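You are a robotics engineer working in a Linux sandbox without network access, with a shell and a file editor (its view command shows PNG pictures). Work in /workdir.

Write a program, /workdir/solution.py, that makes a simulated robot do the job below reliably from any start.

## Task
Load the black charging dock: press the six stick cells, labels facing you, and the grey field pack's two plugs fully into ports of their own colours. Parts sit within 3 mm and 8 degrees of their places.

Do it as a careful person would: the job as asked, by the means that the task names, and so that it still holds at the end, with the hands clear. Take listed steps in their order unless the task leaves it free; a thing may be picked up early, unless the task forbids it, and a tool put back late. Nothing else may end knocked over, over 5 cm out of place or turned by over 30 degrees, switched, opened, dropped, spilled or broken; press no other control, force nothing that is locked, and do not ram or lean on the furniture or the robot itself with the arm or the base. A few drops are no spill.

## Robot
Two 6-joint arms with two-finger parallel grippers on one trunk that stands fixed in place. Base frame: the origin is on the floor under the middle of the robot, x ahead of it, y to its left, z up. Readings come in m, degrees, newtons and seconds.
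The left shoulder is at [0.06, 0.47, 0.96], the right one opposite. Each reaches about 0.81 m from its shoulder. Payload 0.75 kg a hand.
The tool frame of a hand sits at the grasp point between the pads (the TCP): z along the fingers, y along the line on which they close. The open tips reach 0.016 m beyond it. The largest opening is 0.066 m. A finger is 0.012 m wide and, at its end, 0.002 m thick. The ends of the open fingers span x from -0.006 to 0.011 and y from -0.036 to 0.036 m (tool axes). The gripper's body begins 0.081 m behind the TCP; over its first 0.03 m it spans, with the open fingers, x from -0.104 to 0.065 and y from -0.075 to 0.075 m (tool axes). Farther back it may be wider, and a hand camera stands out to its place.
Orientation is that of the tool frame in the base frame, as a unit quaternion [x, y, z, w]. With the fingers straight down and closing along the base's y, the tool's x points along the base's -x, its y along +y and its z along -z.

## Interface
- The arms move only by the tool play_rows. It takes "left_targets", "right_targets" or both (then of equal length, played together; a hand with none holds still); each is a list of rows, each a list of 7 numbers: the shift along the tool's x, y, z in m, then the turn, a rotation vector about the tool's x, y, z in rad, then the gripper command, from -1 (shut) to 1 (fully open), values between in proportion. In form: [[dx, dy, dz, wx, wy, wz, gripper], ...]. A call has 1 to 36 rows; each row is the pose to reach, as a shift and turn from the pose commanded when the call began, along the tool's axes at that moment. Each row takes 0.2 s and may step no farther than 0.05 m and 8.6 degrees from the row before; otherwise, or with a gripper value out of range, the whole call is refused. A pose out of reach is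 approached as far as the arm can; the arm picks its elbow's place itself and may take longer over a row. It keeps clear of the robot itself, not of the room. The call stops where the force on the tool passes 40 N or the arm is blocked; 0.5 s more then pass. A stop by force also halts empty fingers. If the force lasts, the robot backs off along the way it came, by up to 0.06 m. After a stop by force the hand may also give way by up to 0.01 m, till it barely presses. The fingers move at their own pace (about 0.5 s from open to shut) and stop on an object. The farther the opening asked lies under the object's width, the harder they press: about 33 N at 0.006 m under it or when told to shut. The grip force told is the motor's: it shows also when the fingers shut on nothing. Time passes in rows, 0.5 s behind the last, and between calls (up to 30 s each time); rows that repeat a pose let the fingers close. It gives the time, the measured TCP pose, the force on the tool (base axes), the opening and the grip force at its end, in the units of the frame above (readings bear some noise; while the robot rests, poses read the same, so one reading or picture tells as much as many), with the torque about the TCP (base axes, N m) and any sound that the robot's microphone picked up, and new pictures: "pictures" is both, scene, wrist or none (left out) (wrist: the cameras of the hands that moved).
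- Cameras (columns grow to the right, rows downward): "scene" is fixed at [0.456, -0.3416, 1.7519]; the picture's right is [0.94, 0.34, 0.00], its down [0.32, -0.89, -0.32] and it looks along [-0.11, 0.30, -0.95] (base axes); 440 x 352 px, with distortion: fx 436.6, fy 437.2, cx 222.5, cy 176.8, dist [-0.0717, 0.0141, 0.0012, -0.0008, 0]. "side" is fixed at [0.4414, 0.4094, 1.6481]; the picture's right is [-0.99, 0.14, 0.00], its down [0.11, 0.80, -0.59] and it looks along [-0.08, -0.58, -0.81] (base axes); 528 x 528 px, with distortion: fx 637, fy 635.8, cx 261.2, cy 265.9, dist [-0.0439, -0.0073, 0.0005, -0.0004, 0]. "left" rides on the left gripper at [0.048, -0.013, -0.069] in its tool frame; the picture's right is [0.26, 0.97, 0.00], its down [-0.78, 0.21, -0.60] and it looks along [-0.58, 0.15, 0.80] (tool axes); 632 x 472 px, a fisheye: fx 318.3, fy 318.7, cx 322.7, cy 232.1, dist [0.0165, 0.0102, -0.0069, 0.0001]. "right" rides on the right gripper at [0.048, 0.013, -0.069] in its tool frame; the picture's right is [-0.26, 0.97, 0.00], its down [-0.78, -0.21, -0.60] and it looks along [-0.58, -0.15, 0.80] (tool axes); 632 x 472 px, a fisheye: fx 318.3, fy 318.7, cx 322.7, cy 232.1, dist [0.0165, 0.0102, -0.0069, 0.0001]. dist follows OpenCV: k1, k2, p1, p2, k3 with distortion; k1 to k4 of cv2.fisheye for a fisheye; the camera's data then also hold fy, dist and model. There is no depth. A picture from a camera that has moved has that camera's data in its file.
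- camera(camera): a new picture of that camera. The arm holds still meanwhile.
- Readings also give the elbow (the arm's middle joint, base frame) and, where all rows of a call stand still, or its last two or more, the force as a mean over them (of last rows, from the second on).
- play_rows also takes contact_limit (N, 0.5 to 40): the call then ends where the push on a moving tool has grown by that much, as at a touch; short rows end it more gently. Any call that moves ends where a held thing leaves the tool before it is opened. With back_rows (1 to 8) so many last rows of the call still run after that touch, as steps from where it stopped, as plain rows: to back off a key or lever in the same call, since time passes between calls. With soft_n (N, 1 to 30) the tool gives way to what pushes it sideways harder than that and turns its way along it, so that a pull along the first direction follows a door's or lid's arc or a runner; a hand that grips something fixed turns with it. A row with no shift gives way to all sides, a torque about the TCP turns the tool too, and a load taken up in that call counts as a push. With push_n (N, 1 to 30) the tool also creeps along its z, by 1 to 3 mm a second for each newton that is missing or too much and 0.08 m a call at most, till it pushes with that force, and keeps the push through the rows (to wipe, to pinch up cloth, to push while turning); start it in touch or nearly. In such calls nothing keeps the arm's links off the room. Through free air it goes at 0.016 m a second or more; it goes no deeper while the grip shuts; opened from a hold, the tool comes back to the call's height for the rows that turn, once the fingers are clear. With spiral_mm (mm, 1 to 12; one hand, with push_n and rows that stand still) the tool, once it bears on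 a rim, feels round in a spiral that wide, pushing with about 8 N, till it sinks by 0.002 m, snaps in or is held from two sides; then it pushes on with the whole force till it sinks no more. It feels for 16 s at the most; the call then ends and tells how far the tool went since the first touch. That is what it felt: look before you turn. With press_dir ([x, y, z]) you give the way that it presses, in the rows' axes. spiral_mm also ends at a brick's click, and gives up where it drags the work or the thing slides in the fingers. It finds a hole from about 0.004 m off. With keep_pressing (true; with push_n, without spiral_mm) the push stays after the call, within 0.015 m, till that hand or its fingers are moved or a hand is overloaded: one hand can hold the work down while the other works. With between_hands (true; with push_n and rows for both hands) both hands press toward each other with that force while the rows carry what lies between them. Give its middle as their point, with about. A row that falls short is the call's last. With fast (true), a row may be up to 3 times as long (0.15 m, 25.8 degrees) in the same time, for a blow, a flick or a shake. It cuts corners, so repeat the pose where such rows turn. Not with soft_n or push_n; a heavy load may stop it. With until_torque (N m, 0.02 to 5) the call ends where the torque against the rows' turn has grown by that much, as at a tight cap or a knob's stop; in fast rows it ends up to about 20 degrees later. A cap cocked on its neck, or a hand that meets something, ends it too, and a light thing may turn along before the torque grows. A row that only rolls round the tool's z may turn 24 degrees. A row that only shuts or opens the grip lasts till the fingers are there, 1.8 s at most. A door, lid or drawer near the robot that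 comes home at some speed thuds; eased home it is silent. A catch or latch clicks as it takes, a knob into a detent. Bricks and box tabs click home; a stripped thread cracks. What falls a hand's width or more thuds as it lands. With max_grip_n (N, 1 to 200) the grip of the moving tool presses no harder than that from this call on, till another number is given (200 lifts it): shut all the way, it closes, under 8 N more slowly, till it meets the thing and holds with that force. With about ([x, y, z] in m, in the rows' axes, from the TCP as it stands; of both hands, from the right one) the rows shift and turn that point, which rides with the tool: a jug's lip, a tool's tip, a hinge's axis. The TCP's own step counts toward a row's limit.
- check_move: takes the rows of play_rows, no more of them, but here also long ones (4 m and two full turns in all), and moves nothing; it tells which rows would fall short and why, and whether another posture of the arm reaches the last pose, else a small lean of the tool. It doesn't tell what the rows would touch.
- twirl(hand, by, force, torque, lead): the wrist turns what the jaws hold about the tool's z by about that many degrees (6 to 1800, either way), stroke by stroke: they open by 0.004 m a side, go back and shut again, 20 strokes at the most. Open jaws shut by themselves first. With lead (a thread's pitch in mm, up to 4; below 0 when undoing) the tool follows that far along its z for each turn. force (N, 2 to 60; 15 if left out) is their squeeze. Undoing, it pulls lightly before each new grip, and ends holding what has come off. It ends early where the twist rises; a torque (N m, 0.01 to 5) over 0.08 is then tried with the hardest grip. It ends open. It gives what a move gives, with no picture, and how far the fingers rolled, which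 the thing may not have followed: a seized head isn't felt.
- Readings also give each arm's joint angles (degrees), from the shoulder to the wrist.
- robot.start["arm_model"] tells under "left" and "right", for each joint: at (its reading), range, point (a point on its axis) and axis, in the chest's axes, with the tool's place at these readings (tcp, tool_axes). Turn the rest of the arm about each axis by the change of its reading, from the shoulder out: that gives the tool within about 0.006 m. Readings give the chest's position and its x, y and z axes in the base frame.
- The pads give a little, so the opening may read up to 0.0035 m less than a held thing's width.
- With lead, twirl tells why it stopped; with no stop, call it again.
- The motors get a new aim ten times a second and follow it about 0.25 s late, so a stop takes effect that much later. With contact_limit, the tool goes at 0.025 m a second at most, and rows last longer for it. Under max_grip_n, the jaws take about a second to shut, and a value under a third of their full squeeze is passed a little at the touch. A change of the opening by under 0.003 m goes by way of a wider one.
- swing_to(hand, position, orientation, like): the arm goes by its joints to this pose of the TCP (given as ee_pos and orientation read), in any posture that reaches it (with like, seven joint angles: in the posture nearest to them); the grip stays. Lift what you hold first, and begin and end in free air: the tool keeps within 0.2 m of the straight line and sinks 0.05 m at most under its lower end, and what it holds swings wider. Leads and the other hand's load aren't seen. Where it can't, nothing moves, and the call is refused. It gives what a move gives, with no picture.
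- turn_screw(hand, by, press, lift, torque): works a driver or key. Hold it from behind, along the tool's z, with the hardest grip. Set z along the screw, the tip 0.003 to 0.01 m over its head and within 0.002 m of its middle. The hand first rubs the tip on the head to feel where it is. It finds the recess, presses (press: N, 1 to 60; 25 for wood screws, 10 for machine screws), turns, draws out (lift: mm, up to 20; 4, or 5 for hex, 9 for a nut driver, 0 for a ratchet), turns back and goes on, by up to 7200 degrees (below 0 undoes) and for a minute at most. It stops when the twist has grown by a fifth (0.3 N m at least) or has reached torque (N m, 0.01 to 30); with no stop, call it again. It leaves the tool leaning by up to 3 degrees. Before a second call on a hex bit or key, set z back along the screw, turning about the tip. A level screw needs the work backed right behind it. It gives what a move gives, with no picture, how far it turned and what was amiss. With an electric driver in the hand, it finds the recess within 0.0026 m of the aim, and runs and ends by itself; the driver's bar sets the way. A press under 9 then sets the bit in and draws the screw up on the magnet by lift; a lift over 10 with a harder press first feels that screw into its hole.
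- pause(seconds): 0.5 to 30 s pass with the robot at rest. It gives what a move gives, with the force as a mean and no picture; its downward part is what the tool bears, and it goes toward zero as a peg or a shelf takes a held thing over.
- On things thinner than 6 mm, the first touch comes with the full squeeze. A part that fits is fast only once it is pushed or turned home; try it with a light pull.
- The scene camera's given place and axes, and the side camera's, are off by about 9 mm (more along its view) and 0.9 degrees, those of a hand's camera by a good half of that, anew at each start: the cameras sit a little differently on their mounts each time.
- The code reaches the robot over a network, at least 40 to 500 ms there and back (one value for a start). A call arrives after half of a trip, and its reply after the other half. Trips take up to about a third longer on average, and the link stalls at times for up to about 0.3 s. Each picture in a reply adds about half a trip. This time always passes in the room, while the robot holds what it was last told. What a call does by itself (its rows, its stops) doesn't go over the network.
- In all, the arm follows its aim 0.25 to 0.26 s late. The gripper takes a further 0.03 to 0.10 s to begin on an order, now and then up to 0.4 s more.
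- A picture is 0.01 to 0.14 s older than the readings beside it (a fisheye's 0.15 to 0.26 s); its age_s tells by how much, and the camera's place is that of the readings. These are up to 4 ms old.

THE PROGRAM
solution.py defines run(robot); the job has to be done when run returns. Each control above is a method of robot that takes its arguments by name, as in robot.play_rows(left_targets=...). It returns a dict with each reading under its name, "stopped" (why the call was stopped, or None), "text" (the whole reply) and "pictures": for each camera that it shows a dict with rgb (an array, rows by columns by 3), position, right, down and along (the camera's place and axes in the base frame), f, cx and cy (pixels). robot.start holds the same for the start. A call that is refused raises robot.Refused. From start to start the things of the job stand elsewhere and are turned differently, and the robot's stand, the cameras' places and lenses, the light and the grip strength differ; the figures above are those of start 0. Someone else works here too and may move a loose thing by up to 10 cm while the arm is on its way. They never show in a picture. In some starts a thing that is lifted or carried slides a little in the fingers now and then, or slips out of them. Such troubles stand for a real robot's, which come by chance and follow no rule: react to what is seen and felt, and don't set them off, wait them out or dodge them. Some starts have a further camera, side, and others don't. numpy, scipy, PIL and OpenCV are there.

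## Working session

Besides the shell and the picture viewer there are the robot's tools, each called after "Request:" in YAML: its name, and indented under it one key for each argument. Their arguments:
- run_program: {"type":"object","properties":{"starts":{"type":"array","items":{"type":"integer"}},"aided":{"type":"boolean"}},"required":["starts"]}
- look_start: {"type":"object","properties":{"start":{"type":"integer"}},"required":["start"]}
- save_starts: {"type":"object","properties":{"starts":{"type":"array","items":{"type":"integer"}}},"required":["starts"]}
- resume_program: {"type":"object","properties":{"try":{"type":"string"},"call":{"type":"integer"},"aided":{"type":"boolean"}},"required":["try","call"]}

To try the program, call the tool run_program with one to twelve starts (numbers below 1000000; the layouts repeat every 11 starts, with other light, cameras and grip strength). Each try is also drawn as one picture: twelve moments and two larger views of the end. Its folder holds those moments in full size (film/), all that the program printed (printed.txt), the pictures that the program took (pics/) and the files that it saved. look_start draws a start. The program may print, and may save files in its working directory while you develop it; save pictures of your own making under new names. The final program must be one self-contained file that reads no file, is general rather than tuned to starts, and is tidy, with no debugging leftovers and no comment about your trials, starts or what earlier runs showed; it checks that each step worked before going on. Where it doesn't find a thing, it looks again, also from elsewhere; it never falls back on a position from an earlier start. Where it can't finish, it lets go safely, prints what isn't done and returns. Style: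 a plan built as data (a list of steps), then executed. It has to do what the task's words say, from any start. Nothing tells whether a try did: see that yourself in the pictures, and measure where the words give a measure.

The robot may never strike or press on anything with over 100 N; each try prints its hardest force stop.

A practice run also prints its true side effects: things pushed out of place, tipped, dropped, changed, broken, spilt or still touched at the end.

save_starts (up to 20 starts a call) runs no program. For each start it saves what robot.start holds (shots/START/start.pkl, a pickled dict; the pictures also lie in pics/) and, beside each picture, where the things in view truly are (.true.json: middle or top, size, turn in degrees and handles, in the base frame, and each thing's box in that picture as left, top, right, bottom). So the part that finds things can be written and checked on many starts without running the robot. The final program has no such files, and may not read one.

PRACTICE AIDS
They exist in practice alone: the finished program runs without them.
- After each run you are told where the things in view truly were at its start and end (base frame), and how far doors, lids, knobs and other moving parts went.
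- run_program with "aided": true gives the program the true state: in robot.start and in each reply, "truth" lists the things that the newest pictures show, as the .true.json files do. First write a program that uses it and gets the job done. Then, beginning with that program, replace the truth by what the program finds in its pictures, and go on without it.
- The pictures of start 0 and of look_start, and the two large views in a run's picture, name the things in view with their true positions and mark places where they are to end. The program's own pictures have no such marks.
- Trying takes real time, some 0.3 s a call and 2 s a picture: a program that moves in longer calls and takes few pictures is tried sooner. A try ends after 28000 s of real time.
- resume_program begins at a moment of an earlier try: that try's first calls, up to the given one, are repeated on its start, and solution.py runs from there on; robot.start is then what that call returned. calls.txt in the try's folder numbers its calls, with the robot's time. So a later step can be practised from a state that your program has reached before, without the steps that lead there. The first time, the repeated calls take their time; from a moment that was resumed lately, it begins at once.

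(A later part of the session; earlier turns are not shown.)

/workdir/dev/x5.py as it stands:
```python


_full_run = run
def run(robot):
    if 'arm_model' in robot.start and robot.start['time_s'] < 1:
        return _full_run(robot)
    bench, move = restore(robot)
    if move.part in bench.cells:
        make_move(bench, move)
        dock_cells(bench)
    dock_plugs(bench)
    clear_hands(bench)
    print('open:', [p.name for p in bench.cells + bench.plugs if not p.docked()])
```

```bash
cd /workdir && cat dev/hooks.py && wc -l src/*.py dev/x5.py
```

```text
# ================= development hooks (not part of the final program)
import pickle, time as _time
np.set_printoptions(precision=2, suppress=True, linewidth=200)
DEV = dict(views=[], moves=[], n=0, tag='')
import builtins as _b
_LOG = []
def print(*a, **k):
    line = ' '.join(str(x) for x in a); _LOG.append(line)
    if line[:1] not in ' =' and not line.startswith(('MOVE', 'plan', 'fingers', '[')): _b.print(line)
def _pack(view):
    return dict(png=cv2.imencode('.png', view.image[..., :3].astype(np.uint8))[1], lens=view.lens, pose=view.pose.copy(),
                mask=cv2.imencode('.png', view.mask)[1], q=getattr(view, 'q', None))
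_lock = Bench.lock
def _lock_hook(self, hand, view):
    ok = _lock(self, hand, view)
    r = view.result
    e = dict(_pack(view), tag=DEV['tag'], hand=hand.name, ok=ok, call=getattr(view, 'call', -1), width=hand.width, mount=hand.mount(), state=self.calibration.state.copy(),
             items=[(t.edges.astype(np.float32), t.place(r.state)) for t in view.targets], aim=hand.aim.copy(), rack=self.rack())
    s = ''
    if hasattr(view, 'load'):
        e['load'] = view.load[0].astype(np.float32), view.load[1]
        s = f' load {view.load[2].hits}/{view.load[2].sought} {np.degrees(view.load[2].state[:3])}{view.load[2].state[3:]} at {untwist(view.pose @ view.load[1])[3:]}'
    print(f'  [v{len(DEV["views"])} c{e["call"]}] {hand.name} lock {ok} {r.hits.sum()}/{r.sought.sum()} {np.degrees(r.state[:3])}{r.state[3:6]}' + s)
    DEV['views'].append(e)
    return ok
Bench.lock = _lock_hook
_picture = Hand.picture
def _picture_hook(self):
    v = _picture(self); v.call = DEV['n']; return v
Hand.picture = _picture_hook
_play = Hand.play
def _play_hook(self, aims, pace=28.0, **o):
    q0, a0 = self.q.copy(), self.aim.copy()
    ok = _play(self, aims, pace, **o)
    DEV['moves'].append(dict(hand=self.name, q0=q0, aim0=a0, q=self.q.copy(), aim=self.aim.copy(), way=self.way.copy(), tag=DEV['tag'], ok=ok, n=DEV['n'], in_step=self.in_step))
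    return ok
Hand.play = _play_hook
class _Robot:
    def __init__(s, robot): s._r = robot
    def __getattr__(s, k):
        a = getattr(s._r, k)
        if not callable(a) or k == 'Refused': return a
        def call(**kw):
            DEV['n'] += 1
            r = a(**kw)
            if r['time_s'] > DEV.get('cap', 2400): raise RuntimeError('dev time cap')
            extra = [l for l in r['text'].split('\n') if not l.startswith(('time_s', 'left', 'right', 'chest', 'taken', 'truth', 'pictures', 'stops so far'))] if k != 'camera' else []
            if r.get('stopped') or extra: print(f'  !! c{DEV["n"]} {k}', r.get('stopped'), [x[:200] for x in extra])
            if r.get('truth'): DEV['truth'] = r['truth']; DEV.setdefault('truths', []).append((DEV['n'], r['truth']))
            return r
        return call
_run = run
def run(robot):
    t = _time.process_time()
    try:
        _run(_Robot(robot))
    finally:
        print('calls', DEV['n'], 'views', len(DEV['views']), 'cpu', round(_time.process_time() - t))
        pickle.dump(DEV, open('log.pkl', 'wb')); open('dev.txt', 'w').write('\n'.join(_LOG) + '\n')
_CK = []
def checkpoint(bench, move):
    import io
    mine = {id(v): k for k, v in globals().items() if isinstance(v, type) and v.__module__ == Bench.__module__}
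    class P(pickle.Pickler):
        def persistent_id(self, o):
            if isinstance(o, _Robot): return 'robot'
            if isinstance(o, View): return 'none'
            if isinstance(o, np.ndarray) and o.size > 100000: return 'none'
            if isinstance(o, type) and id(o) in mine: return 'cls:' + mine[id(o)]
            return None
    last, bench.last = getattr(bench, 'last', None), None
    f = io.BytesIO(); P(f).dump((bench, move)); bench.last = last
    _CK.append(dict(n=DEV['n'], data=f.getvalue(), ee=np.array([h.linkage.pose(h.q)[:3, 3] for h in bench.hands]), time=bench.hands[0].reply['time_s']))
    pickle.dump(_CK, open('ck2.pkl', 'wb'))
def load_checkpoint(d, robot):
    import io
    class U(pickle.Unpickler):
        def persistent_load(self, k):
            return robot if k == 'robot' else None if k == 'none' else globals()[k[4:]]
    bench, move = U(io.BytesIO(d['data'])).load()
    bench.views = []
    for part in bench.cells + bench.plugs:
        part.edges, part.box, part.pinches, part.probes = SHAPES[part.kind]
        part.__dict__.setdefault('lead', np.zeros((0, 3))); part.__dict__.setdefault('drawn', 0); part.back_off = 30 if part.kind in HUE else 70; part.failures = [f for f in part.failures if isinstance(f, np.ndarray)]
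        if part.last_seen is not None and part.last_seen.ndim == 1: part.last_seen = None
    new = {s.name: s for s in PLUG_SITES}; bench.sites = [new.get(s.name, s) for s in bench.sites]
    for p in bench.plugs: p.site = p.site and new[p.site.name]
    if isinstance(move, Move): move = move._replace(site=new.get(move.site.name, move.site))
    return bench, move
def restore(robot):
    import glob
    ee = np.array([robot.start[n + '_ee_pos'] for n in ('right', 'left')]) * 1000
    best = None
    for f in sorted(glob.glob('/workdir/runs/*/ck2.pkl')):
        for d in pickle.load(open(f, 'rb')):
            miss = np.abs(d['ee'] - ee).sum()
            if best is None or miss < best[0] - 1e-6: best = miss, f, d
    print('restored', round(best[0], 2), best[1], best[2]['n']); DEV['n'] = best[2]['n']
    return load_checkpoint(best[2], robot)
   132 src/s0_geometry.py
   309 src/s1_vision.py
   166 src/s2_shapes.py
   246 src/s3_arm.py
   247 src/s4_bench.py
   141 src/s5_survey.py
   210 src/s6_loose.py
   204 src/s7_planner.py
   305 src/s8_steps.py
    78 src/s9_plan.py
    13 dev/x5.py
  2051 total
```

```bash
cd /workdir && sed -i "s/if r\['time_s'\] > DEV.get('cap', 2400)/if r.get('time_s', 0) > DEV.get('cap', 2400)/" dev/hooks.py && grep -n "cap'" dev/hooks.py && cat src/s0_geometry.py src/s3_arm.py
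```

```text
48:            if r.get('time_s', 0) > DEV.get('cap', 2400): raise RuntimeError('dev time cap')
"""Load the charging dock: six stick cells, then the field pack's two plugs.

Lengths are in millimetres.  The bench frame lies on the table under the dock's first port,
with y along the row of ports and z up.  A part's frame lies at the end of its nose, with z
along the part, y across its width and x through its thickness; a cell's label faces -x.
"""
import copy
import functools
import heapq
import itertools
from collections import namedtuple

import cv2
import numpy as np
from scipy.spatial import cKDTree
from scipy.spatial.transform import Rotation


class Setback(Exception):
    """A step did not work out."""


# ---------------------------------------------------------------- geometry

X, Y, Z = np.eye(3)


def frame(rotation=np.eye(3), place=(0, 0, 0)):
    pose = np.eye(4)
    pose[:3, :3], pose[:3, 3] = rotation, place
    return pose


def shift(x, y, z):
    return frame(place=(x, y, z))


def twist(vector):
    """The pose made of a rotation vector and a shift."""
    return frame(cv2.Rodrigues(np.array(vector[:3], float))[0], vector[3:])


def untwist(pose):
    return np.r_[Rotation.from_matrix(pose[:3, :3]).as_rotvec(), pose[:3, 3]]


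def spin(axis, degrees):
    return twist(np.r_[np.multiply(axis, np.radians(degrees)), 0, 0, 0])


def level(x, y, z, yaw):
    return twist((0, 0, yaw, x, y, z))


def tilted(heading, tilt):
    """A tool that points down, raised by tilt toward heading, with its camera on the low side."""
    return spin(Z, heading) @ spin(Y, 180 - tilt)


def inverse(pose):
    return frame(pose[:3, :3].T, -pose[:3, 3] @ pose[:3, :3])


def carry(pose, points):
    return np.asarray(points) @ pose[:3, :3].T + pose[:3, 3]


def unit(vectors):
    return vectors / (np.linalg.norm(vectors, axis=-1, keepdims=True) + 1e-12)


def nearest_rotation(matrix):
    u, _, vt = np.linalg.svd(matrix)
    return u @ vt


def lean_of(pose):
    return np.degrees(np.arccos(np.clip(pose[2, 2], -1, 1)))


def heading_of(pose):
    return np.degrees(np.arctan2(pose[1, 0] - pose[0, 1], pose[0, 0] + pose[1, 1]))


def grid(*axes):
    return np.stack(np.meshgrid(*axes, indexing='ij'), -1).reshape(-1, len(axes))


def span(low, high, step):
    return np.linspace(low, high, max(2, int(np.ceil((high - low) / step)) + 1))


class Box(namedtuple('Box', 'pose low high')):
    def moved(self, pose):
        return Box(pose @ self.pose, self.low, self.high)

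    def grown(self, margin):
        return Box(self.pose, np.subtract(self.low, margin), np.add(self.high, margin))

    def distance(self, points):
        local = carry(inverse(self.pose), points)
        out = np.maximum(self.low - local, local - self.high)
        return np.linalg.norm(np.maximum(out, 0), axis=1) + np.minimum(out.max(1), 0)

    def entry(self, eye, points):
        """What share of the way from the eye to each point lies before the box; inf for a miss."""
        start, ends = carry(inverse(self.pose), eye), carry(inverse(self.pose), points)
        rays = ends - start + 1e-9
        a, b = (self.low - start) / rays, (self.high - start) / rays
        enter, leave = np.minimum(a, b).max(1), np.maximum(a, b).min(1)
        return np.where((enter < leave) & (leave > 0), enter, np.inf)

    def skin(self, step):
        points = grid(*[span(a, b, step) for a, b in zip(self.low, self.high)])
        outer = (np.isclose(points, self.low) | np.isclose(points, self.high)).any(1)
        return carry(self.pose, points[outer])


def block(low, high):
    return Box(np.eye(4), np.array(low, float), np.array(high, float))


def gaps(points, boxes, far=40.0):
    """The least distance from the points to each box, up to far."""
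    found = []
    for box in boxes:
        middle = carry(box.pose, np.add(box.low, box.high) / 2)
        reach = np.abs(box.pose[:3, :3]) @ np.subtract(box.high, box.low) / 2 + far
        near = points[np.abs(points[:, 2] - middle[2]) < reach[2]]
        near = near[(np.abs(near[:, :2] - middle[:2]) < reach[:2]).all(1)]
        found.append(box.distance(near).min(initial=far))
    return np.array(found)


# ---------------------------------------------------------------- the arms

class Linkage:
    """One arm's joints: waist, shoulder, elbow, forearm roll, wrist bend and wrist roll."""

    LOW = np.radians([-170, -100, 17, -170, 10, -170])
    HIGH = np.radians([170, 67, 170, 170, 122, 170])

    def __init__(self, model, chest):
        points = (np.array(model['point'] + [model['tcp']]) + chest) * 1000
        self.shoulder, elbow, wrist, tcp = points[[1, 3, 5, 7]]
        self.upper, self.fore, self.hand = np.linalg.norm([elbow - self.shoulder, wrist - elbow, tcp - wrist], axis=1)
        ahead = unit((wrist - self.shoulder) * (1, 1, 0))
        rise = elbow - self.shoulder
        self.crook = np.arctan2(rise @ ahead, rise[2]) - np.radians(model['at'][1])

    def pose(self, q):
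        waist, shoulder, elbow, roll, bend, turn = q
        pitches = np.array([shoulder + self.crook, shoulder + elbow])
        out, up = np.array([np.sin(pitches), np.cos(pitches)]) @ (self.upper, self.fore)
        pose = level(*self.shoulder, waist) @ twist((0, shoulder + elbow, 0, out, 0, up))
        return pose @ level(0, 0, 0, roll) @ twist((0, bend, 0, 0, 0, 0)) @ level(0, 0, self.hand, turn)

    def joints(self, pose):
        """The joint angles for a tool pose; out of reach, the elbow comes out straight."""
        x, y, up = carry(pose, (0, 0, -self.hand)) - self.shoulder
        out, waist = np.hypot(x, y), np.arctan2(y, x)
        fold = np.arccos(np.clip((out ** 2 + up ** 2 - self.upper ** 2 - self.fore ** 2)
                                 / (2 * self.upper * self.fore), -1, 1))
        pitch = np.arctan2(out, up) - np.arctan2(self.fore * np.sin(fold), self.upper + self.fore * np.cos(fold))
        r = (level(0, 0, 0, waist) @ twist((0, pitch + fold, 0, 0, 0, 0)))[:3, :3].T @ pose[:3, :3]
        return np.array([waist, pitch - self.crook, fold + self.crook, np.arctan2(r[1, 2], r[0, 2]),
                         np.arccos(np.clip(r[2, 2], -1, 1)), np.arctan2(r[2, 1], -r[2, 0])])

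    def slack(self, q):
        """Degrees to the nearest joint limit."""
        return np.degrees(np.minimum(q - self.LOW, self.HIGH - q).min())


class Calibration:
    """A Kalman filter for where the bench, the rack, the tools and their cameras truly are."""

    BENCH, RACK = slice(0, 4), slice(4, 8)
    OFFSETS = {'left': slice(8, 14), 'right': slice(26, 32)}
    PLAY = {'left': slice(14, 20), 'right': slice(32, 38)}
    MOUNT = {'left': slice(20, 26), 'right': slice(38, 44)}
    PLAY_SIZE = np.radians([0.1, 0.15, 0.15, 0.3, 0.3, 0.3])

    def __init__(self):
        arm = np.r_[np.radians([1.3, 1.3, 1.3, 2.3, 2.3, 2.3]), self.PLAY_SIZE, np.radians([0.6] * 3), [4.5] * 3]
        self.state = np.zeros(44)
        self.covariance = np.diag(np.r_[14, 14, 16, 0.04, 4, 4, 0.3, 0.03, arm, arm] ** 2)

    def loosen(self, name, travel):
        """Forget the joints' play as an arm travels."""
        keep, part = np.ones(44), self.PLAY[name]
        keep[part] = 0.8 * np.exp(-travel / 0.5)
        self.state *= keep
        self.covariance *= np.outer(keep, keep)
        self.covariance[part, part] += np.diag((1 - keep[part] ** 2) * self.PLAY_SIZE ** 2)

    def expect(self, measure):
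        """The mean of a function of the state and the root of its covariance."""
        mean, slopes = slopes_of(measure, self.state, np.linalg.cholesky(self.covariance))
        return mean, np.linalg.cholesky(slopes @ slopes.T)

    def absorb(self, measure, result):
        """Take over a fit whose prior came from expect."""
        root = np.linalg.cholesky(self.covariance)
        for _ in range(3):
            mean, slopes = slopes_of(measure, self.state, root)
            back = np.linalg.pinv(slopes)
            self.state = self.state + root @ back @ (result.state - mean)
        kept = root @ np.c_[np.eye(44) - back @ slopes, back @ result.spread]
        self.covariance = kept @ kept.T


class Hand:
    """An arm with its gripper and camera; poses are true ones, in the bench frame."""

    # Reading minus command of a joint at rest is SAG, less DRAG times the way it last moved.
    SAG = np.radians([0.0, 1.3, 0.4, 0.25, 0.05, 0.0])
    DRAG = np.radians([0.12, 1.15, 0.2, 0.0, 0.05, 0.15])
    STIFFNESS = np.array([175e3, 135e3, 300e3, 40e3, 120e3, 5e3])       # N mm for a radian
    WIDEST = 66.0

    def __init__(self, robot, name, calibration):
        self.robot, self.name, self.calibration = robot, name, calibration
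        self.linkage = Linkage(robot.start['arm_model'][name], np.array(robot.start['chest position']))
        self.built_camera = hand_camera(name)
        self.heard = False
        self.read(robot.start)
        self.aim, self.way, self.looked = self.q.copy(), np.zeros(6), self.q.copy()
        self.opening, self.part, self.pad, self.in_step = self.WIDEST, None, None, False

    def read(self, reply):
        turn = Rotation.from_quat(reply[self.name + '_orientation']).as_matrix()
        self.q = self.linkage.joints(frame(turn, np.array(reply[self.name + '_ee_pos']) * 1000))
        self.width = reply[self.name + '_width'] * 1000
        self.reply = reply
        self.heard |= 'snap' in reply['text'] or 'click' in reply['text']

    def errors(self, state):
        return state[Calibration.OFFSETS[self.name]] + state[Calibration.PLAY[self.name]]

    def tool(self, q=None, state=None):
        state = self.calibration.state if state is None else state
        q = self.q if q is None else q
        return inverse(level(*state[Calibration.BENCH])) @ self.linkage.pose(q + self.errors(state))

    def mount(self, state=None):
        state = self.calibration.state if state is None else state
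        return self.built_camera @ twist(state[Calibration.MOUNT[self.name]])

    def joints(self, pose):
        state = self.calibration.state
        return self.linkage.joints(level(*state[Calibration.BENCH]) @ pose) - self.errors(state)

    def slack(self, pose):
        """How far a pose is inside the arm's range, in degrees; negative if it is outside."""
        return self.linkage.slack(self.joints(pose))

    def raised(self, q, height):
        """These joint angles with the shoulder drawn back until the tool is that high."""
        q = q.copy()
        while self.tool(q)[2, 3] < height and q[1] > -1:
            q[1] -= 0.01
        return q

    def straightened(self, path):
        """A path of joint angles, bent so that the tool keeps to the line between its ends."""
        path = path.copy()
        for q, goal in zip(path, np.linspace(*(self.tool(q)[:3, 3] for q in path[[0, -1]]), len(path))):
            for _ in range(3):
                here, slopes = slopes_of(lambda y: self.tool(y)[:3, 3], q, np.eye(6)[:, :3])
                q[:3] += np.clip(np.linalg.solve(slopes, goal - here), -0.3, 0.3)
        return path

    def levers(self, point):
        """How a point of the tool moves with each joint, and how far each is strained by a force there."""
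        _, slopes = slopes_of(lambda q: carry(self.tool(q), point), self.q, np.eye(6))
        return slopes, (slopes / self.STIFFNESS).T

    def picture(self):
        view = View(self.robot.camera(camera=self.name)['pictures'][self.name])
        view.pose, view.q = self.tool() @ self.mount(), self.q
        return view

    def cover_fingers(self, view):
        for side in (-1, 1):
            view.cover(carry(inverse(self.mount()), finger_points(self.width, side, 12)))

    def swing(self, q):
        """Go by the joints, in free air; afterwards the commanded pose is known exactly."""
        pose = self.linkage.pose(q)
        self.read(self.robot.swing_to(hand=self.name, position=(pose[:3, 3] / 1000).tolist(),
                                      orientation=Rotation.from_matrix(pose[:3, :3]).as_quat().tolist()))
        self.aim, self.in_step = q.copy(), not self.reply['stopped']

    def play(self, aims, pace=28.0, **options):
        """Command these joint angles in turn, at pace mm a row; False if the robot stopped."""
        path = [self.aim]
        for aim in aims:
            change = np.abs(aim - path[-1])
            travel = np.linalg.norm((self.linkage.pose(aim) - self.linkage.pose(path[-1]))[:3, 3])
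            count = int(max(travel / pace, np.degrees(change.sum()) / 8, change[:3].sum() * 800 / 48)) + 1
            path += list(np.linspace(path[-1], aim, count + 1)[1:])
        grip = float(np.clip(2 * self.opening / self.WIDEST - 1, -1, 1))
        for first in range(1, len(path), 36):
            back = inverse(self.linkage.pose(self.aim))
            steps = [untwist(back @ self.linkage.pose(q)) for q in path[first:first + 36]]
            rows = [[*(step[3:] / 1000).tolist(), *step[:3].tolist(), grip] for step in steps]
            self.read(self.robot.play_rows(**{self.name + '_targets': rows}, **options))
            self.aim = path[first + len(rows) - 1]
            if self.reply['stopped']:
                self.aim, self.in_step = self.q - self.SAG, False
                return False
        return True

    def go(self, goals, pace=28.0, **options):
        """Move through joint angles, taking up each joint's friction before it has to move."""
        aims, q = [], self.q
        for goal in goals:
            way = np.where(np.abs(goal - q) > np.radians(0.15), np.sign(goal - q), self.way)
            lag = self.SAG - way * self.DRAG
            if way[1] != self.way[1]:
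                aims += [q - lag] * 2
            aims.append(goal - lag)
            q, self.way = goal, way
        return self.play(aims + aims[-1:], pace, **options)

    def glide(self, poses, pace=10.0, **options):
        """Move the tool along straight lines through these poses."""
        goals, start = [], self.tool()
        for pose in poses:
            change = untwist(inverse(start) @ pose)
            count = int(np.linalg.norm(change[3:]) / 15) + 1
            goals += [self.joints(start @ twist(change * k / count)) for k in range(1, count + 1)]
            start = pose
        return self.go(goals, pace, **options)

    def steer(self, point, target, rounds=4):
        """Bend the wrist until a point of the tool will pass through target as the shoulder moves.

        The wrist trembles, so its lag is averaged.  Returns the shoulder's turn left to go.
        """
        lags, free = [], [1, 3, 4]
        for _ in range(rounds):
            lags.append(self.q - self.aim)
            change = np.zeros(6)
            for _ in range(2):
                here, slopes = slopes_of(lambda q: carry(self.tool(q), point),
                                         self.aim + np.mean(lags, 0) + change, 0.01 * np.eye(6)[:, free])
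                change[free] += 0.01 * np.linalg.solve(slopes.T @ slopes + 0.01 * np.eye(3), slopes.T @ (target - here))
            self.play([self.aim + np.clip(change, -0.03, 0.03) * (0, 0, 0, 1, 1, 0)])
        return change[1]

    def grip(self, opening, **options):
        self.opening = opening
        self.play([self.aim] * 4, **options)

    def holds(self):
        """Whether something as thick as a part is between the fingers."""
        return self.part is not None and self.width > 4.5

    def load(self):
        """The pose of the held part."""
        return self.tool() @ self.mount() @ self.part.grasp

    def nose(self):
        """Where the held part's nose is in the tool's frame."""
        return (self.mount() @ self.part.grasp)[:3, 3]

    def squared(self, grasp):
        """A grasp with the part's faces flat on the pads and midway between them."""
        held = self.mount() @ grasp
        pinch = carry(inverse(held), self.pad) * Z
        normal = max(*held[:3, :2].T, *-held[:3, :2].T, key=lambda axis: axis[1])
        turn = twist(np.r_[np.cross(normal, Y), 0, 0, 0])[:3, :3] @ held[:3, :3]
        return inverse(self.mount()) @ frame(turn, carry(held, pinch) * (1, 0, 1) - turn @ pinch)

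    def carrying_to(self, pose):
        """The tool pose that brings the held part to a pose."""
        return pose @ inverse(self.mount() @ self.part.grasp)
```

```bash
cd /workdir && cat src/s4_bench.py src/s9_plan.py dev/x5.py
```

```text
# ---------------------------------------------------------------- what is known of the bench

OVER_LEADS = 105        # a tool this high passes over the plugs' leads


class Part:
    """A cell or a plug.  Held, grasp is its pose in the hand camera's frame; else pose is its place."""

    def __init__(self, kind, pose=None, site=None, turn=0):
        self.kind, self.pose, self.site, self.turn, self.grasp = kind, pose, site, turn, None
        self.name = kind + (' cell' if kind in HUE else ' plug')
        self.last_seen, self.failures, self.lead, self.drawn = None, [], np.zeros((0, 3)), 0
        self.back_off = 30 if kind in HUE else 70       # a hand comes and goes along its fingers from so far
        self.edges, self.box, self.pinches, self.probes = SHAPES[kind]

    def lose(self, near):
        self.pose, self.site, self.grasp, self.last_seen = None, None, None, near

    def racked(self):
        return self.site is not None and self.site.on == 'rack'

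    def docked(self):
        return self.site is not None and self.site.on == 'dock'


class Bench:
    """The two hands, the dock, the rack and the loose parts."""

    DOCK_EDGES, RACK_EDGES = dock_edges(), rack_edges()
    # Beside and behind the work area other things stand, so the hands keep high there.
    UNSEEN = [block((-170, -700, 0), (600, -135, 155)), block((110, -700, 0), (600, 900, 155))]

    def __init__(self, robot):
        self.robot, self.calibration = robot, Calibration()
        self.hands = [Hand(robot, name, self.calibration) for name in ('right', 'left')]
        self.cells, self.plugs, self.sites, self.views = [], [Part('yellow'), Part('white')], list(PLUG_SITES), []
        self.rack_found, self.pack, self.busy = False, None, None

    def rack(self):
        return level(*self.calibration.state[Calibration.RACK])

    def seat(self, site, turn):
        lie = np.eye(4) if site.heading is None else spin(Z, site.heading) @ spin(Y, -90)
        return (self.rack() if site.on == 'rack' else np.eye(4)) @ shift(*site.place) @ lie @ spin(Z, turn)

    def standing(self):
        return [part for part in self.cells + self.plugs if part.pose is not None and part.grasp is None]

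    def free_spots(self, part):
        """The sites and turns at which a part could be put, ports first."""
        taken = {other.site for other in self.standing() if other is not part}
        return [(site, turn) for site in sorted(self.sites, key=lambda site: site.on)
                if part.kind in site.takes and site not in taken for turn in site.turns]

    def boxes(self, but=None):
        fixed = [DOCK, SOCKET] + [RACK.moved(self.rack())] * self.rack_found
        fixed += [] if self.pack is None else [PACK.moved(self.pack)]
        return fixed + [part.box.moved(part.pose) for part in self.standing() if part is not but]

    def ground(self):
        """The table and the keep-out zones; the table steps down before a part that lies below its top."""
        lows = [carry(part.pose, part.box.skin(30)) for part in self.cells + self.plugs if part.pose is not None]
        lows = [points for points in lows if points[:, 2].min() < -6]
        step = max((points[:, 0].mean() + 28 for points in lows), default=-900)
        depth = min((points[:, 2].min() for points in lows), default=0)
        return self.UNSEEN + [block((step, -900, -200), (900, 900, 0)), block((-900, -900, -200), (900, 900, depth))]

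    def unhidden(self, view, edges, pose, boxes):
        points = carry(pose, edges[:, POINT])
        hidden = np.zeros(len(edges), bool)
        for box in boxes:
            hidden |= box.entry(view.pose[:3, 3], points) < 1
        return edges[~hidden]

    def lock(self, hand, view):
        """Fit a hand's picture to the dock and the rack, and learn from it; False if it fails."""
        self.calibration.loosen(hand.name, np.abs(view.q - hand.looked).max())
        hand.looked = view.q
        guess = view.pose = hand.tool(view.q) @ hand.mount()

        def measure(state):
            return np.r_[untwist(inverse(guess) @ hand.tool(view.q, state) @ hand.mount(state)), state[Calibration.RACK]]

        parts = [part.box.grown(1).moved(part.pose) for part in self.standing()]
        targets = [Target(view, self.unhidden(view, self.DOCK_EDGES, np.eye(4), parts + [SOCKET.grown(-1.5)]),
                          lambda x: inverse(guess @ twist(x[:6])))]
        if self.rack_found:
            targets.append(Target(view, self.unhidden(view, self.RACK_EDGES, self.rack(), parts + [DOCK]),
                                  lambda x: inverse(guess @ twist(x[:6])) @ level(*x[6:])))
            for cell in self.cells:
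                if cell.racked():
                    seat = inverse(self.rack()) @ cell.pose
                    others = [box.grown(0.5) for box in self.boxes(but=cell)]
                    targets.append(Target(view, self.unhidden(view, cell.edges, cell.pose, others)[::2],
                                          lambda x, seat=seat: inverse(guess @ twist(x[:6])) @ level(*x[6:]) @ seat))
        mean, spread = self.calibration.expect(measure)
        result = track(targets, mean, spread)
        if np.linalg.norm(spread[3:6]) > 9 or agreement(result) < 0.6:
            _, place = find(view, dock_probes(), (0, 0, 0), (70, 70), (-24, -12, 0, 12, 24))
            fitted = guess @ twist(result.state[:6])
            rivals = [inverse(level(*place)) @ guess] + [shift(0, k * PORT_PITCH, 0) @ fitted for k in (-1, 1)]
            result = max([result] + [track(targets, mean, spread, np.r_[untwist(inverse(guess) @ pose), mean[6:]],
                                           3, 0.3 * spread) for pose in rivals], key=agreement)
        view.result, view.targets = result, targets
        if agreement(result) < 0.55:
            return False
        before = self.rack()
        self.calibration.absorb(measure, result)
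        for part in self.standing():
            if part.racked():
                part.pose = self.rack() @ inverse(before) @ part.pose
        view.pose = guess @ twist(result.state[:6])
        return True

    def fit_fingers(self, hand, views):
        """Find how the camera sits on its hand from the open fingers' outline."""
        view = copy.copy(views[0])
        view.image, view.mask = np.max([v.image for v in views], 0), view.rim

        def measure(state):
            return state[Calibration.MOUNT[hand.name]]

        target = Target(view, finger_edges(hand.width), lambda x: inverse(hand.built_camera @ twist(x)))
        result = track([target], *self.calibration.expect(measure), count=4)
        view.result, view.targets = result, [target]
        hand.finger_view = view
        if result.hits[0] < 0.45 * result.sought[0]:
            return False
        self.calibration.absorb(measure, result)
        return True

    def viewpoint(self, hand, target, heading, lean, distance):
        """A reachable tool pose that sees a point as nearly as asked, and how far off that is."""
        options = grid([0, -15, 15, -30, 30, -50, 50, -75, 75, -105, 105], [0, 10, -10, 20, -20, 30], [1, 1.1, 1.25, 1.5, 1.9, 2.4, 3])
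        costs = np.abs(options[:, 0]) / 30 + np.abs(options[:, 1]) / 15 + 3 * np.log(options[:, 2])
        for cost, turn, more, farther in sorted(zip(costs, *options.T)):
            sight = tilted(heading + turn, lean + more)
            pose = sight @ spin(Y, 12)
            pose[:3, 3] = target - distance * farther * sight[:3, 2] - pose[:3, :3] @ hand.mount()[:3, 3]
            if lean + more < 72 and pose[2, 3] > OVER_LEADS - 8 and hand.slack(pose) > 8 and self.clearance(hand, pose) > 25:
                return cost, pose
        return np.inf, None

    def clearance(self, hand, pose, opening=None, load=None, but=None):
        """The least distance from a hand at a tool pose, and from its load, to anything else."""
        points = hand_points(round(max(hand.width, hand.opening) if opening is None else opening))
        if hand.part and opening is None:
            load, but = hand.part.box.moved(hand.mount() @ hand.part.grasp), hand.part
        points = carry(pose, points if load is None else np.vstack([points, load.skin(4)]))
        return gaps(points, self.boxes(but) + self.ground()).min()

    def other_lead(self, part):
        """The points of the leads that are not this part's own."""
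        return np.vstack([plug.lead for plug in self.plugs if plug is not part])

    def route(self, hand, ends):
        """The lowest clear path between two postures; a plug is carried low and straight, to spare its lead."""
        tied, tried = hand.part in self.plugs, []

        def room(q):
            tool, free = hand.tool(q), 12
            if tied:
                lead = carry(inverse(tool), self.other_lead(hand.part))
                free = np.minimum(hand_tree(round(hand.width)).query(lead, distance_upper_bound=free)[0],
                                  hand.part.box.moved(hand.mount() @ hand.part.grasp).distance(lead)).min(initial=free)
            return np.array([self.clearance(hand, tool), free])

        wanted = np.min([(22, 10)] + [room(q) - 1.5 for q in ends], 0)
        far = np.linalg.norm((hand.tool(ends[1]) - hand.tool(ends[0]))[:2, 3]) > 25
        if tied:
            pairs = sorted(itertools.product((45 * far, 65, 85, 105, 125), repeat=2), key=sum)
        else:
            pairs = [(height, height) for height in ((65 * far, 90) if hand.part else (OVER_LEADS * far, 120)) + (135, 160, 190, 225, 270)]
        for pair in pairs:
            first, last = map(hand.raised, ends, pair)
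            path = np.linspace(first, last, int(np.abs(last - first).max() / 0.05) + 2)
            if tied and min(map(hand.linkage.slack, hand.straightened(path))) > 2:
                path = hand.straightened(path)
            lack = max(np.maximum(wanted - room(q), 0) @ (5, 1) for q in path)
            tried.append((lack and lack + sum(pair) / 50, path if tied else path[[0, -1]]))
            if not lack:
                break
        return min(tried, key=lambda option: option[0])[1]

    def travel(self, hand, pose):
        """Lift by the shoulder as far as needed, move over and come down to a pose."""
        if self.busy not in (None, hand):
            self.park(self.busy)
        self.busy, goal = hand, hand.joints(pose)
        first, *between, last = self.route(hand, (hand.q, goal))
        if not hand.in_step:
            hand.go([hand.raised(first, 110 if hand.part in self.plugs else 170)])
            hand.swing(hand.q - hand.SAG)
        above = hand.raised(last, pose[2, 3] + 8)
        if not hand.go([first, first, *between, above, above, goal]):
            raise Setback(f'the {hand.name} arm was stopped: {hand.reply["stopped"]}')

    def park(self, hand):
        side = np.sign(hand.linkage.shoulder[1])
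        rest = shift(*hand.linkage.shoulder + (215, -50 * side, 190)) @ tilted(0, 0)
        rest = inverse(level(*self.calibration.state[Calibration.BENCH])) @ rest
        if np.linalg.norm((rest - hand.tool())[:3, 3]) > 50:
            self.travel(hand, rest)
        self.busy = None

    def look(self, hand):
        """Take a picture with a hand's camera, follow its load and lock on to the bench."""
        view = hand.picture()
        hand.cover_fingers(view)
        view.holds = bool(hand.part) and self.follow_load(hand, view)
        view.locked = self.lock(hand, view)
        return view

    def follow_load(self, hand, view):
        """Find how the held part lies in the fingers; it may have slid or swung between them."""
        part, pinch = hand.part, inverse(hand.mount()) @ shift(*hand.pad)
        grasp = hand.squared(part.grasp)
        others = [other.box.grown(1.5).moved(other.pose) for other in self.standing()]
        target = Target(view, self.unhidden(view, part.edges, hand.load(), others),
                        lambda x: pinch @ twist(x) @ inverse(pinch) @ grasp)
        result = track([target], np.zeros(6), np.diag([0.015, 0.035, 0.015, 0.9, 0.4, 0.9]), count=2)
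        if agreement(result) < 0.62:
            slid = max((track([target], np.array([0, swing, 0, 0, 0, 0]), np.diag([0.03, 0.15, 0.03, 4, 0.6, 4]))
                        for swing in np.radians([0, -20, 20, -40, 40])), key=lambda found: found.hits[0])
            result = slid if slid.hits[0] > 1.25 * result.hits[0] + 3 and agreement(slid) > 0.55 else result
        view.load = (part.edges, target.place(result.state), result, view.mask.copy())
        found = agreement(result) > (0.4 if part in self.cells else 0.22) and hand.holds()
        if found:
            part.grasp = target.place(result.state)
        view.cover(carry(part.grasp, part.box.skin(12)))
        return found

    def refit(self, part, views, pose, spread, count=2, pivot=15):
        """Fit a standing part near a pose: the pose found and the share of its edges that agree."""
        boxes = [box.grown(0.3) for box in self.boxes(but=part)]
        middle = shift(0, 0, pivot)
        aim_error = 0.003 if len(views) > 1 else 1e-5
        targets = [Target(view, self.unhidden(view, part.edges, pose, boxes),
                          lambda x, k=k, seen=inverse(view.pose) @ pose @ middle:
                          twist((*x[6 + 2 * k:8 + 2 * k], 0, 0, 0, 0)) @ seen @ twist(x[:6]) @ inverse(middle))
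                   for k, view in enumerate(views)]
        spread = np.diag(np.r_[spread, [aim_error] * 2 * len(views)])
        result = track(targets, np.zeros(len(spread)), spread, count=count, roam=spread[:, :6])
        self.last = targets, result
        return pose @ middle @ twist(result.state[:6]) @ inverse(middle), agreement(result)


# ---------------------------------------------------------------- the job

def calibrate(bench):
    for hand in bench.hands:
        survey(bench, hand)
    if not bench.rack_found:
        raise Setback('the rack was not found')


def inspect(bench, parts):
    """Look at docked parts from the front; False if one does not sit in its port after all."""
    parts, views = [part for part in parts if part.docked()], []
    for part in sorted(parts, key=lambda part: part.site.place[1]):
        middle = carry(part.pose, (0, 0, 15))
        if not views or middle[1] > seen + 30:
            seen = middle[1] + 20
            views = glances(bench, middle + 20 * Y, [(-15, 55, 170), (15, 55, 170)])
        try:
            check_seat(bench, part, part.site, part.turn, views, 6)
        except Setback as setback:
            print(f'Setback: {setback}.')
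    return all(part.docked() for part in parts)


def dock(bench, parts, load):
    """Dock parts until a look at them shows that they have stayed in."""
    for _ in range(3):
        load(bench)
        if inspect(bench, parts):
            return


def dock_cells(bench):
    dock(bench, bench.cells, load_cells)


def dock_plugs(bench):
    dock(bench, bench.plugs, load_plugs)


def clear_hands(bench):
    for hand in sorted(bench.hands, key=lambda hand: hand is not bench.busy):
        free_hand(bench, hand)
        bench.park(hand)


PLAN = [('find the dock', find_dock),
        ('calibrate the hands', calibrate),
        ('read the ports', read_ports),
        ('read the rack', read_rack),
        ('dock the cells', dock_cells),
        ('dock the plugs', dock_plugs),
        ('make sure of the cells', dock_cells),
        ('clear the hands', clear_hands)]


def attempt(bench, name, step):
    """Run a step, once more after a setback; False if it fails both times."""
    for _ in range(2):
        try:
            step(bench)
            return True
        except (Setback, bench.robot.Refused) as setback:
            print(f'Could not {name}: {setback}.')
    return False


def run(robot):
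    bench = Bench(robot)
    for name, step in PLAN:
        if not attempt(bench, name, step):
            attempt(bench, *PLAN[-1])
            break
    open_parts = [part.name for part in bench.cells + bench.plugs if not part.docked()]
    open_parts += ['cells'] * (not bench.cells)
    print('Not docked: ' + ', '.join(open_parts) + '.' if open_parts else 'All cells and plugs are docked.')


_full_run = run
def run(robot):
    if 'arm_model' in robot.start and robot.start['time_s'] < 1:
        return _full_run(robot)
    bench, move = restore(robot)
    if move.part in bench.cells:
        make_move(bench, move)
        dock_cells(bench)
    dock_plugs(bench)
    clear_hands(bench)
    print('open:', [p.name for p in bench.cells + bench.plugs if not p.docked()])
```

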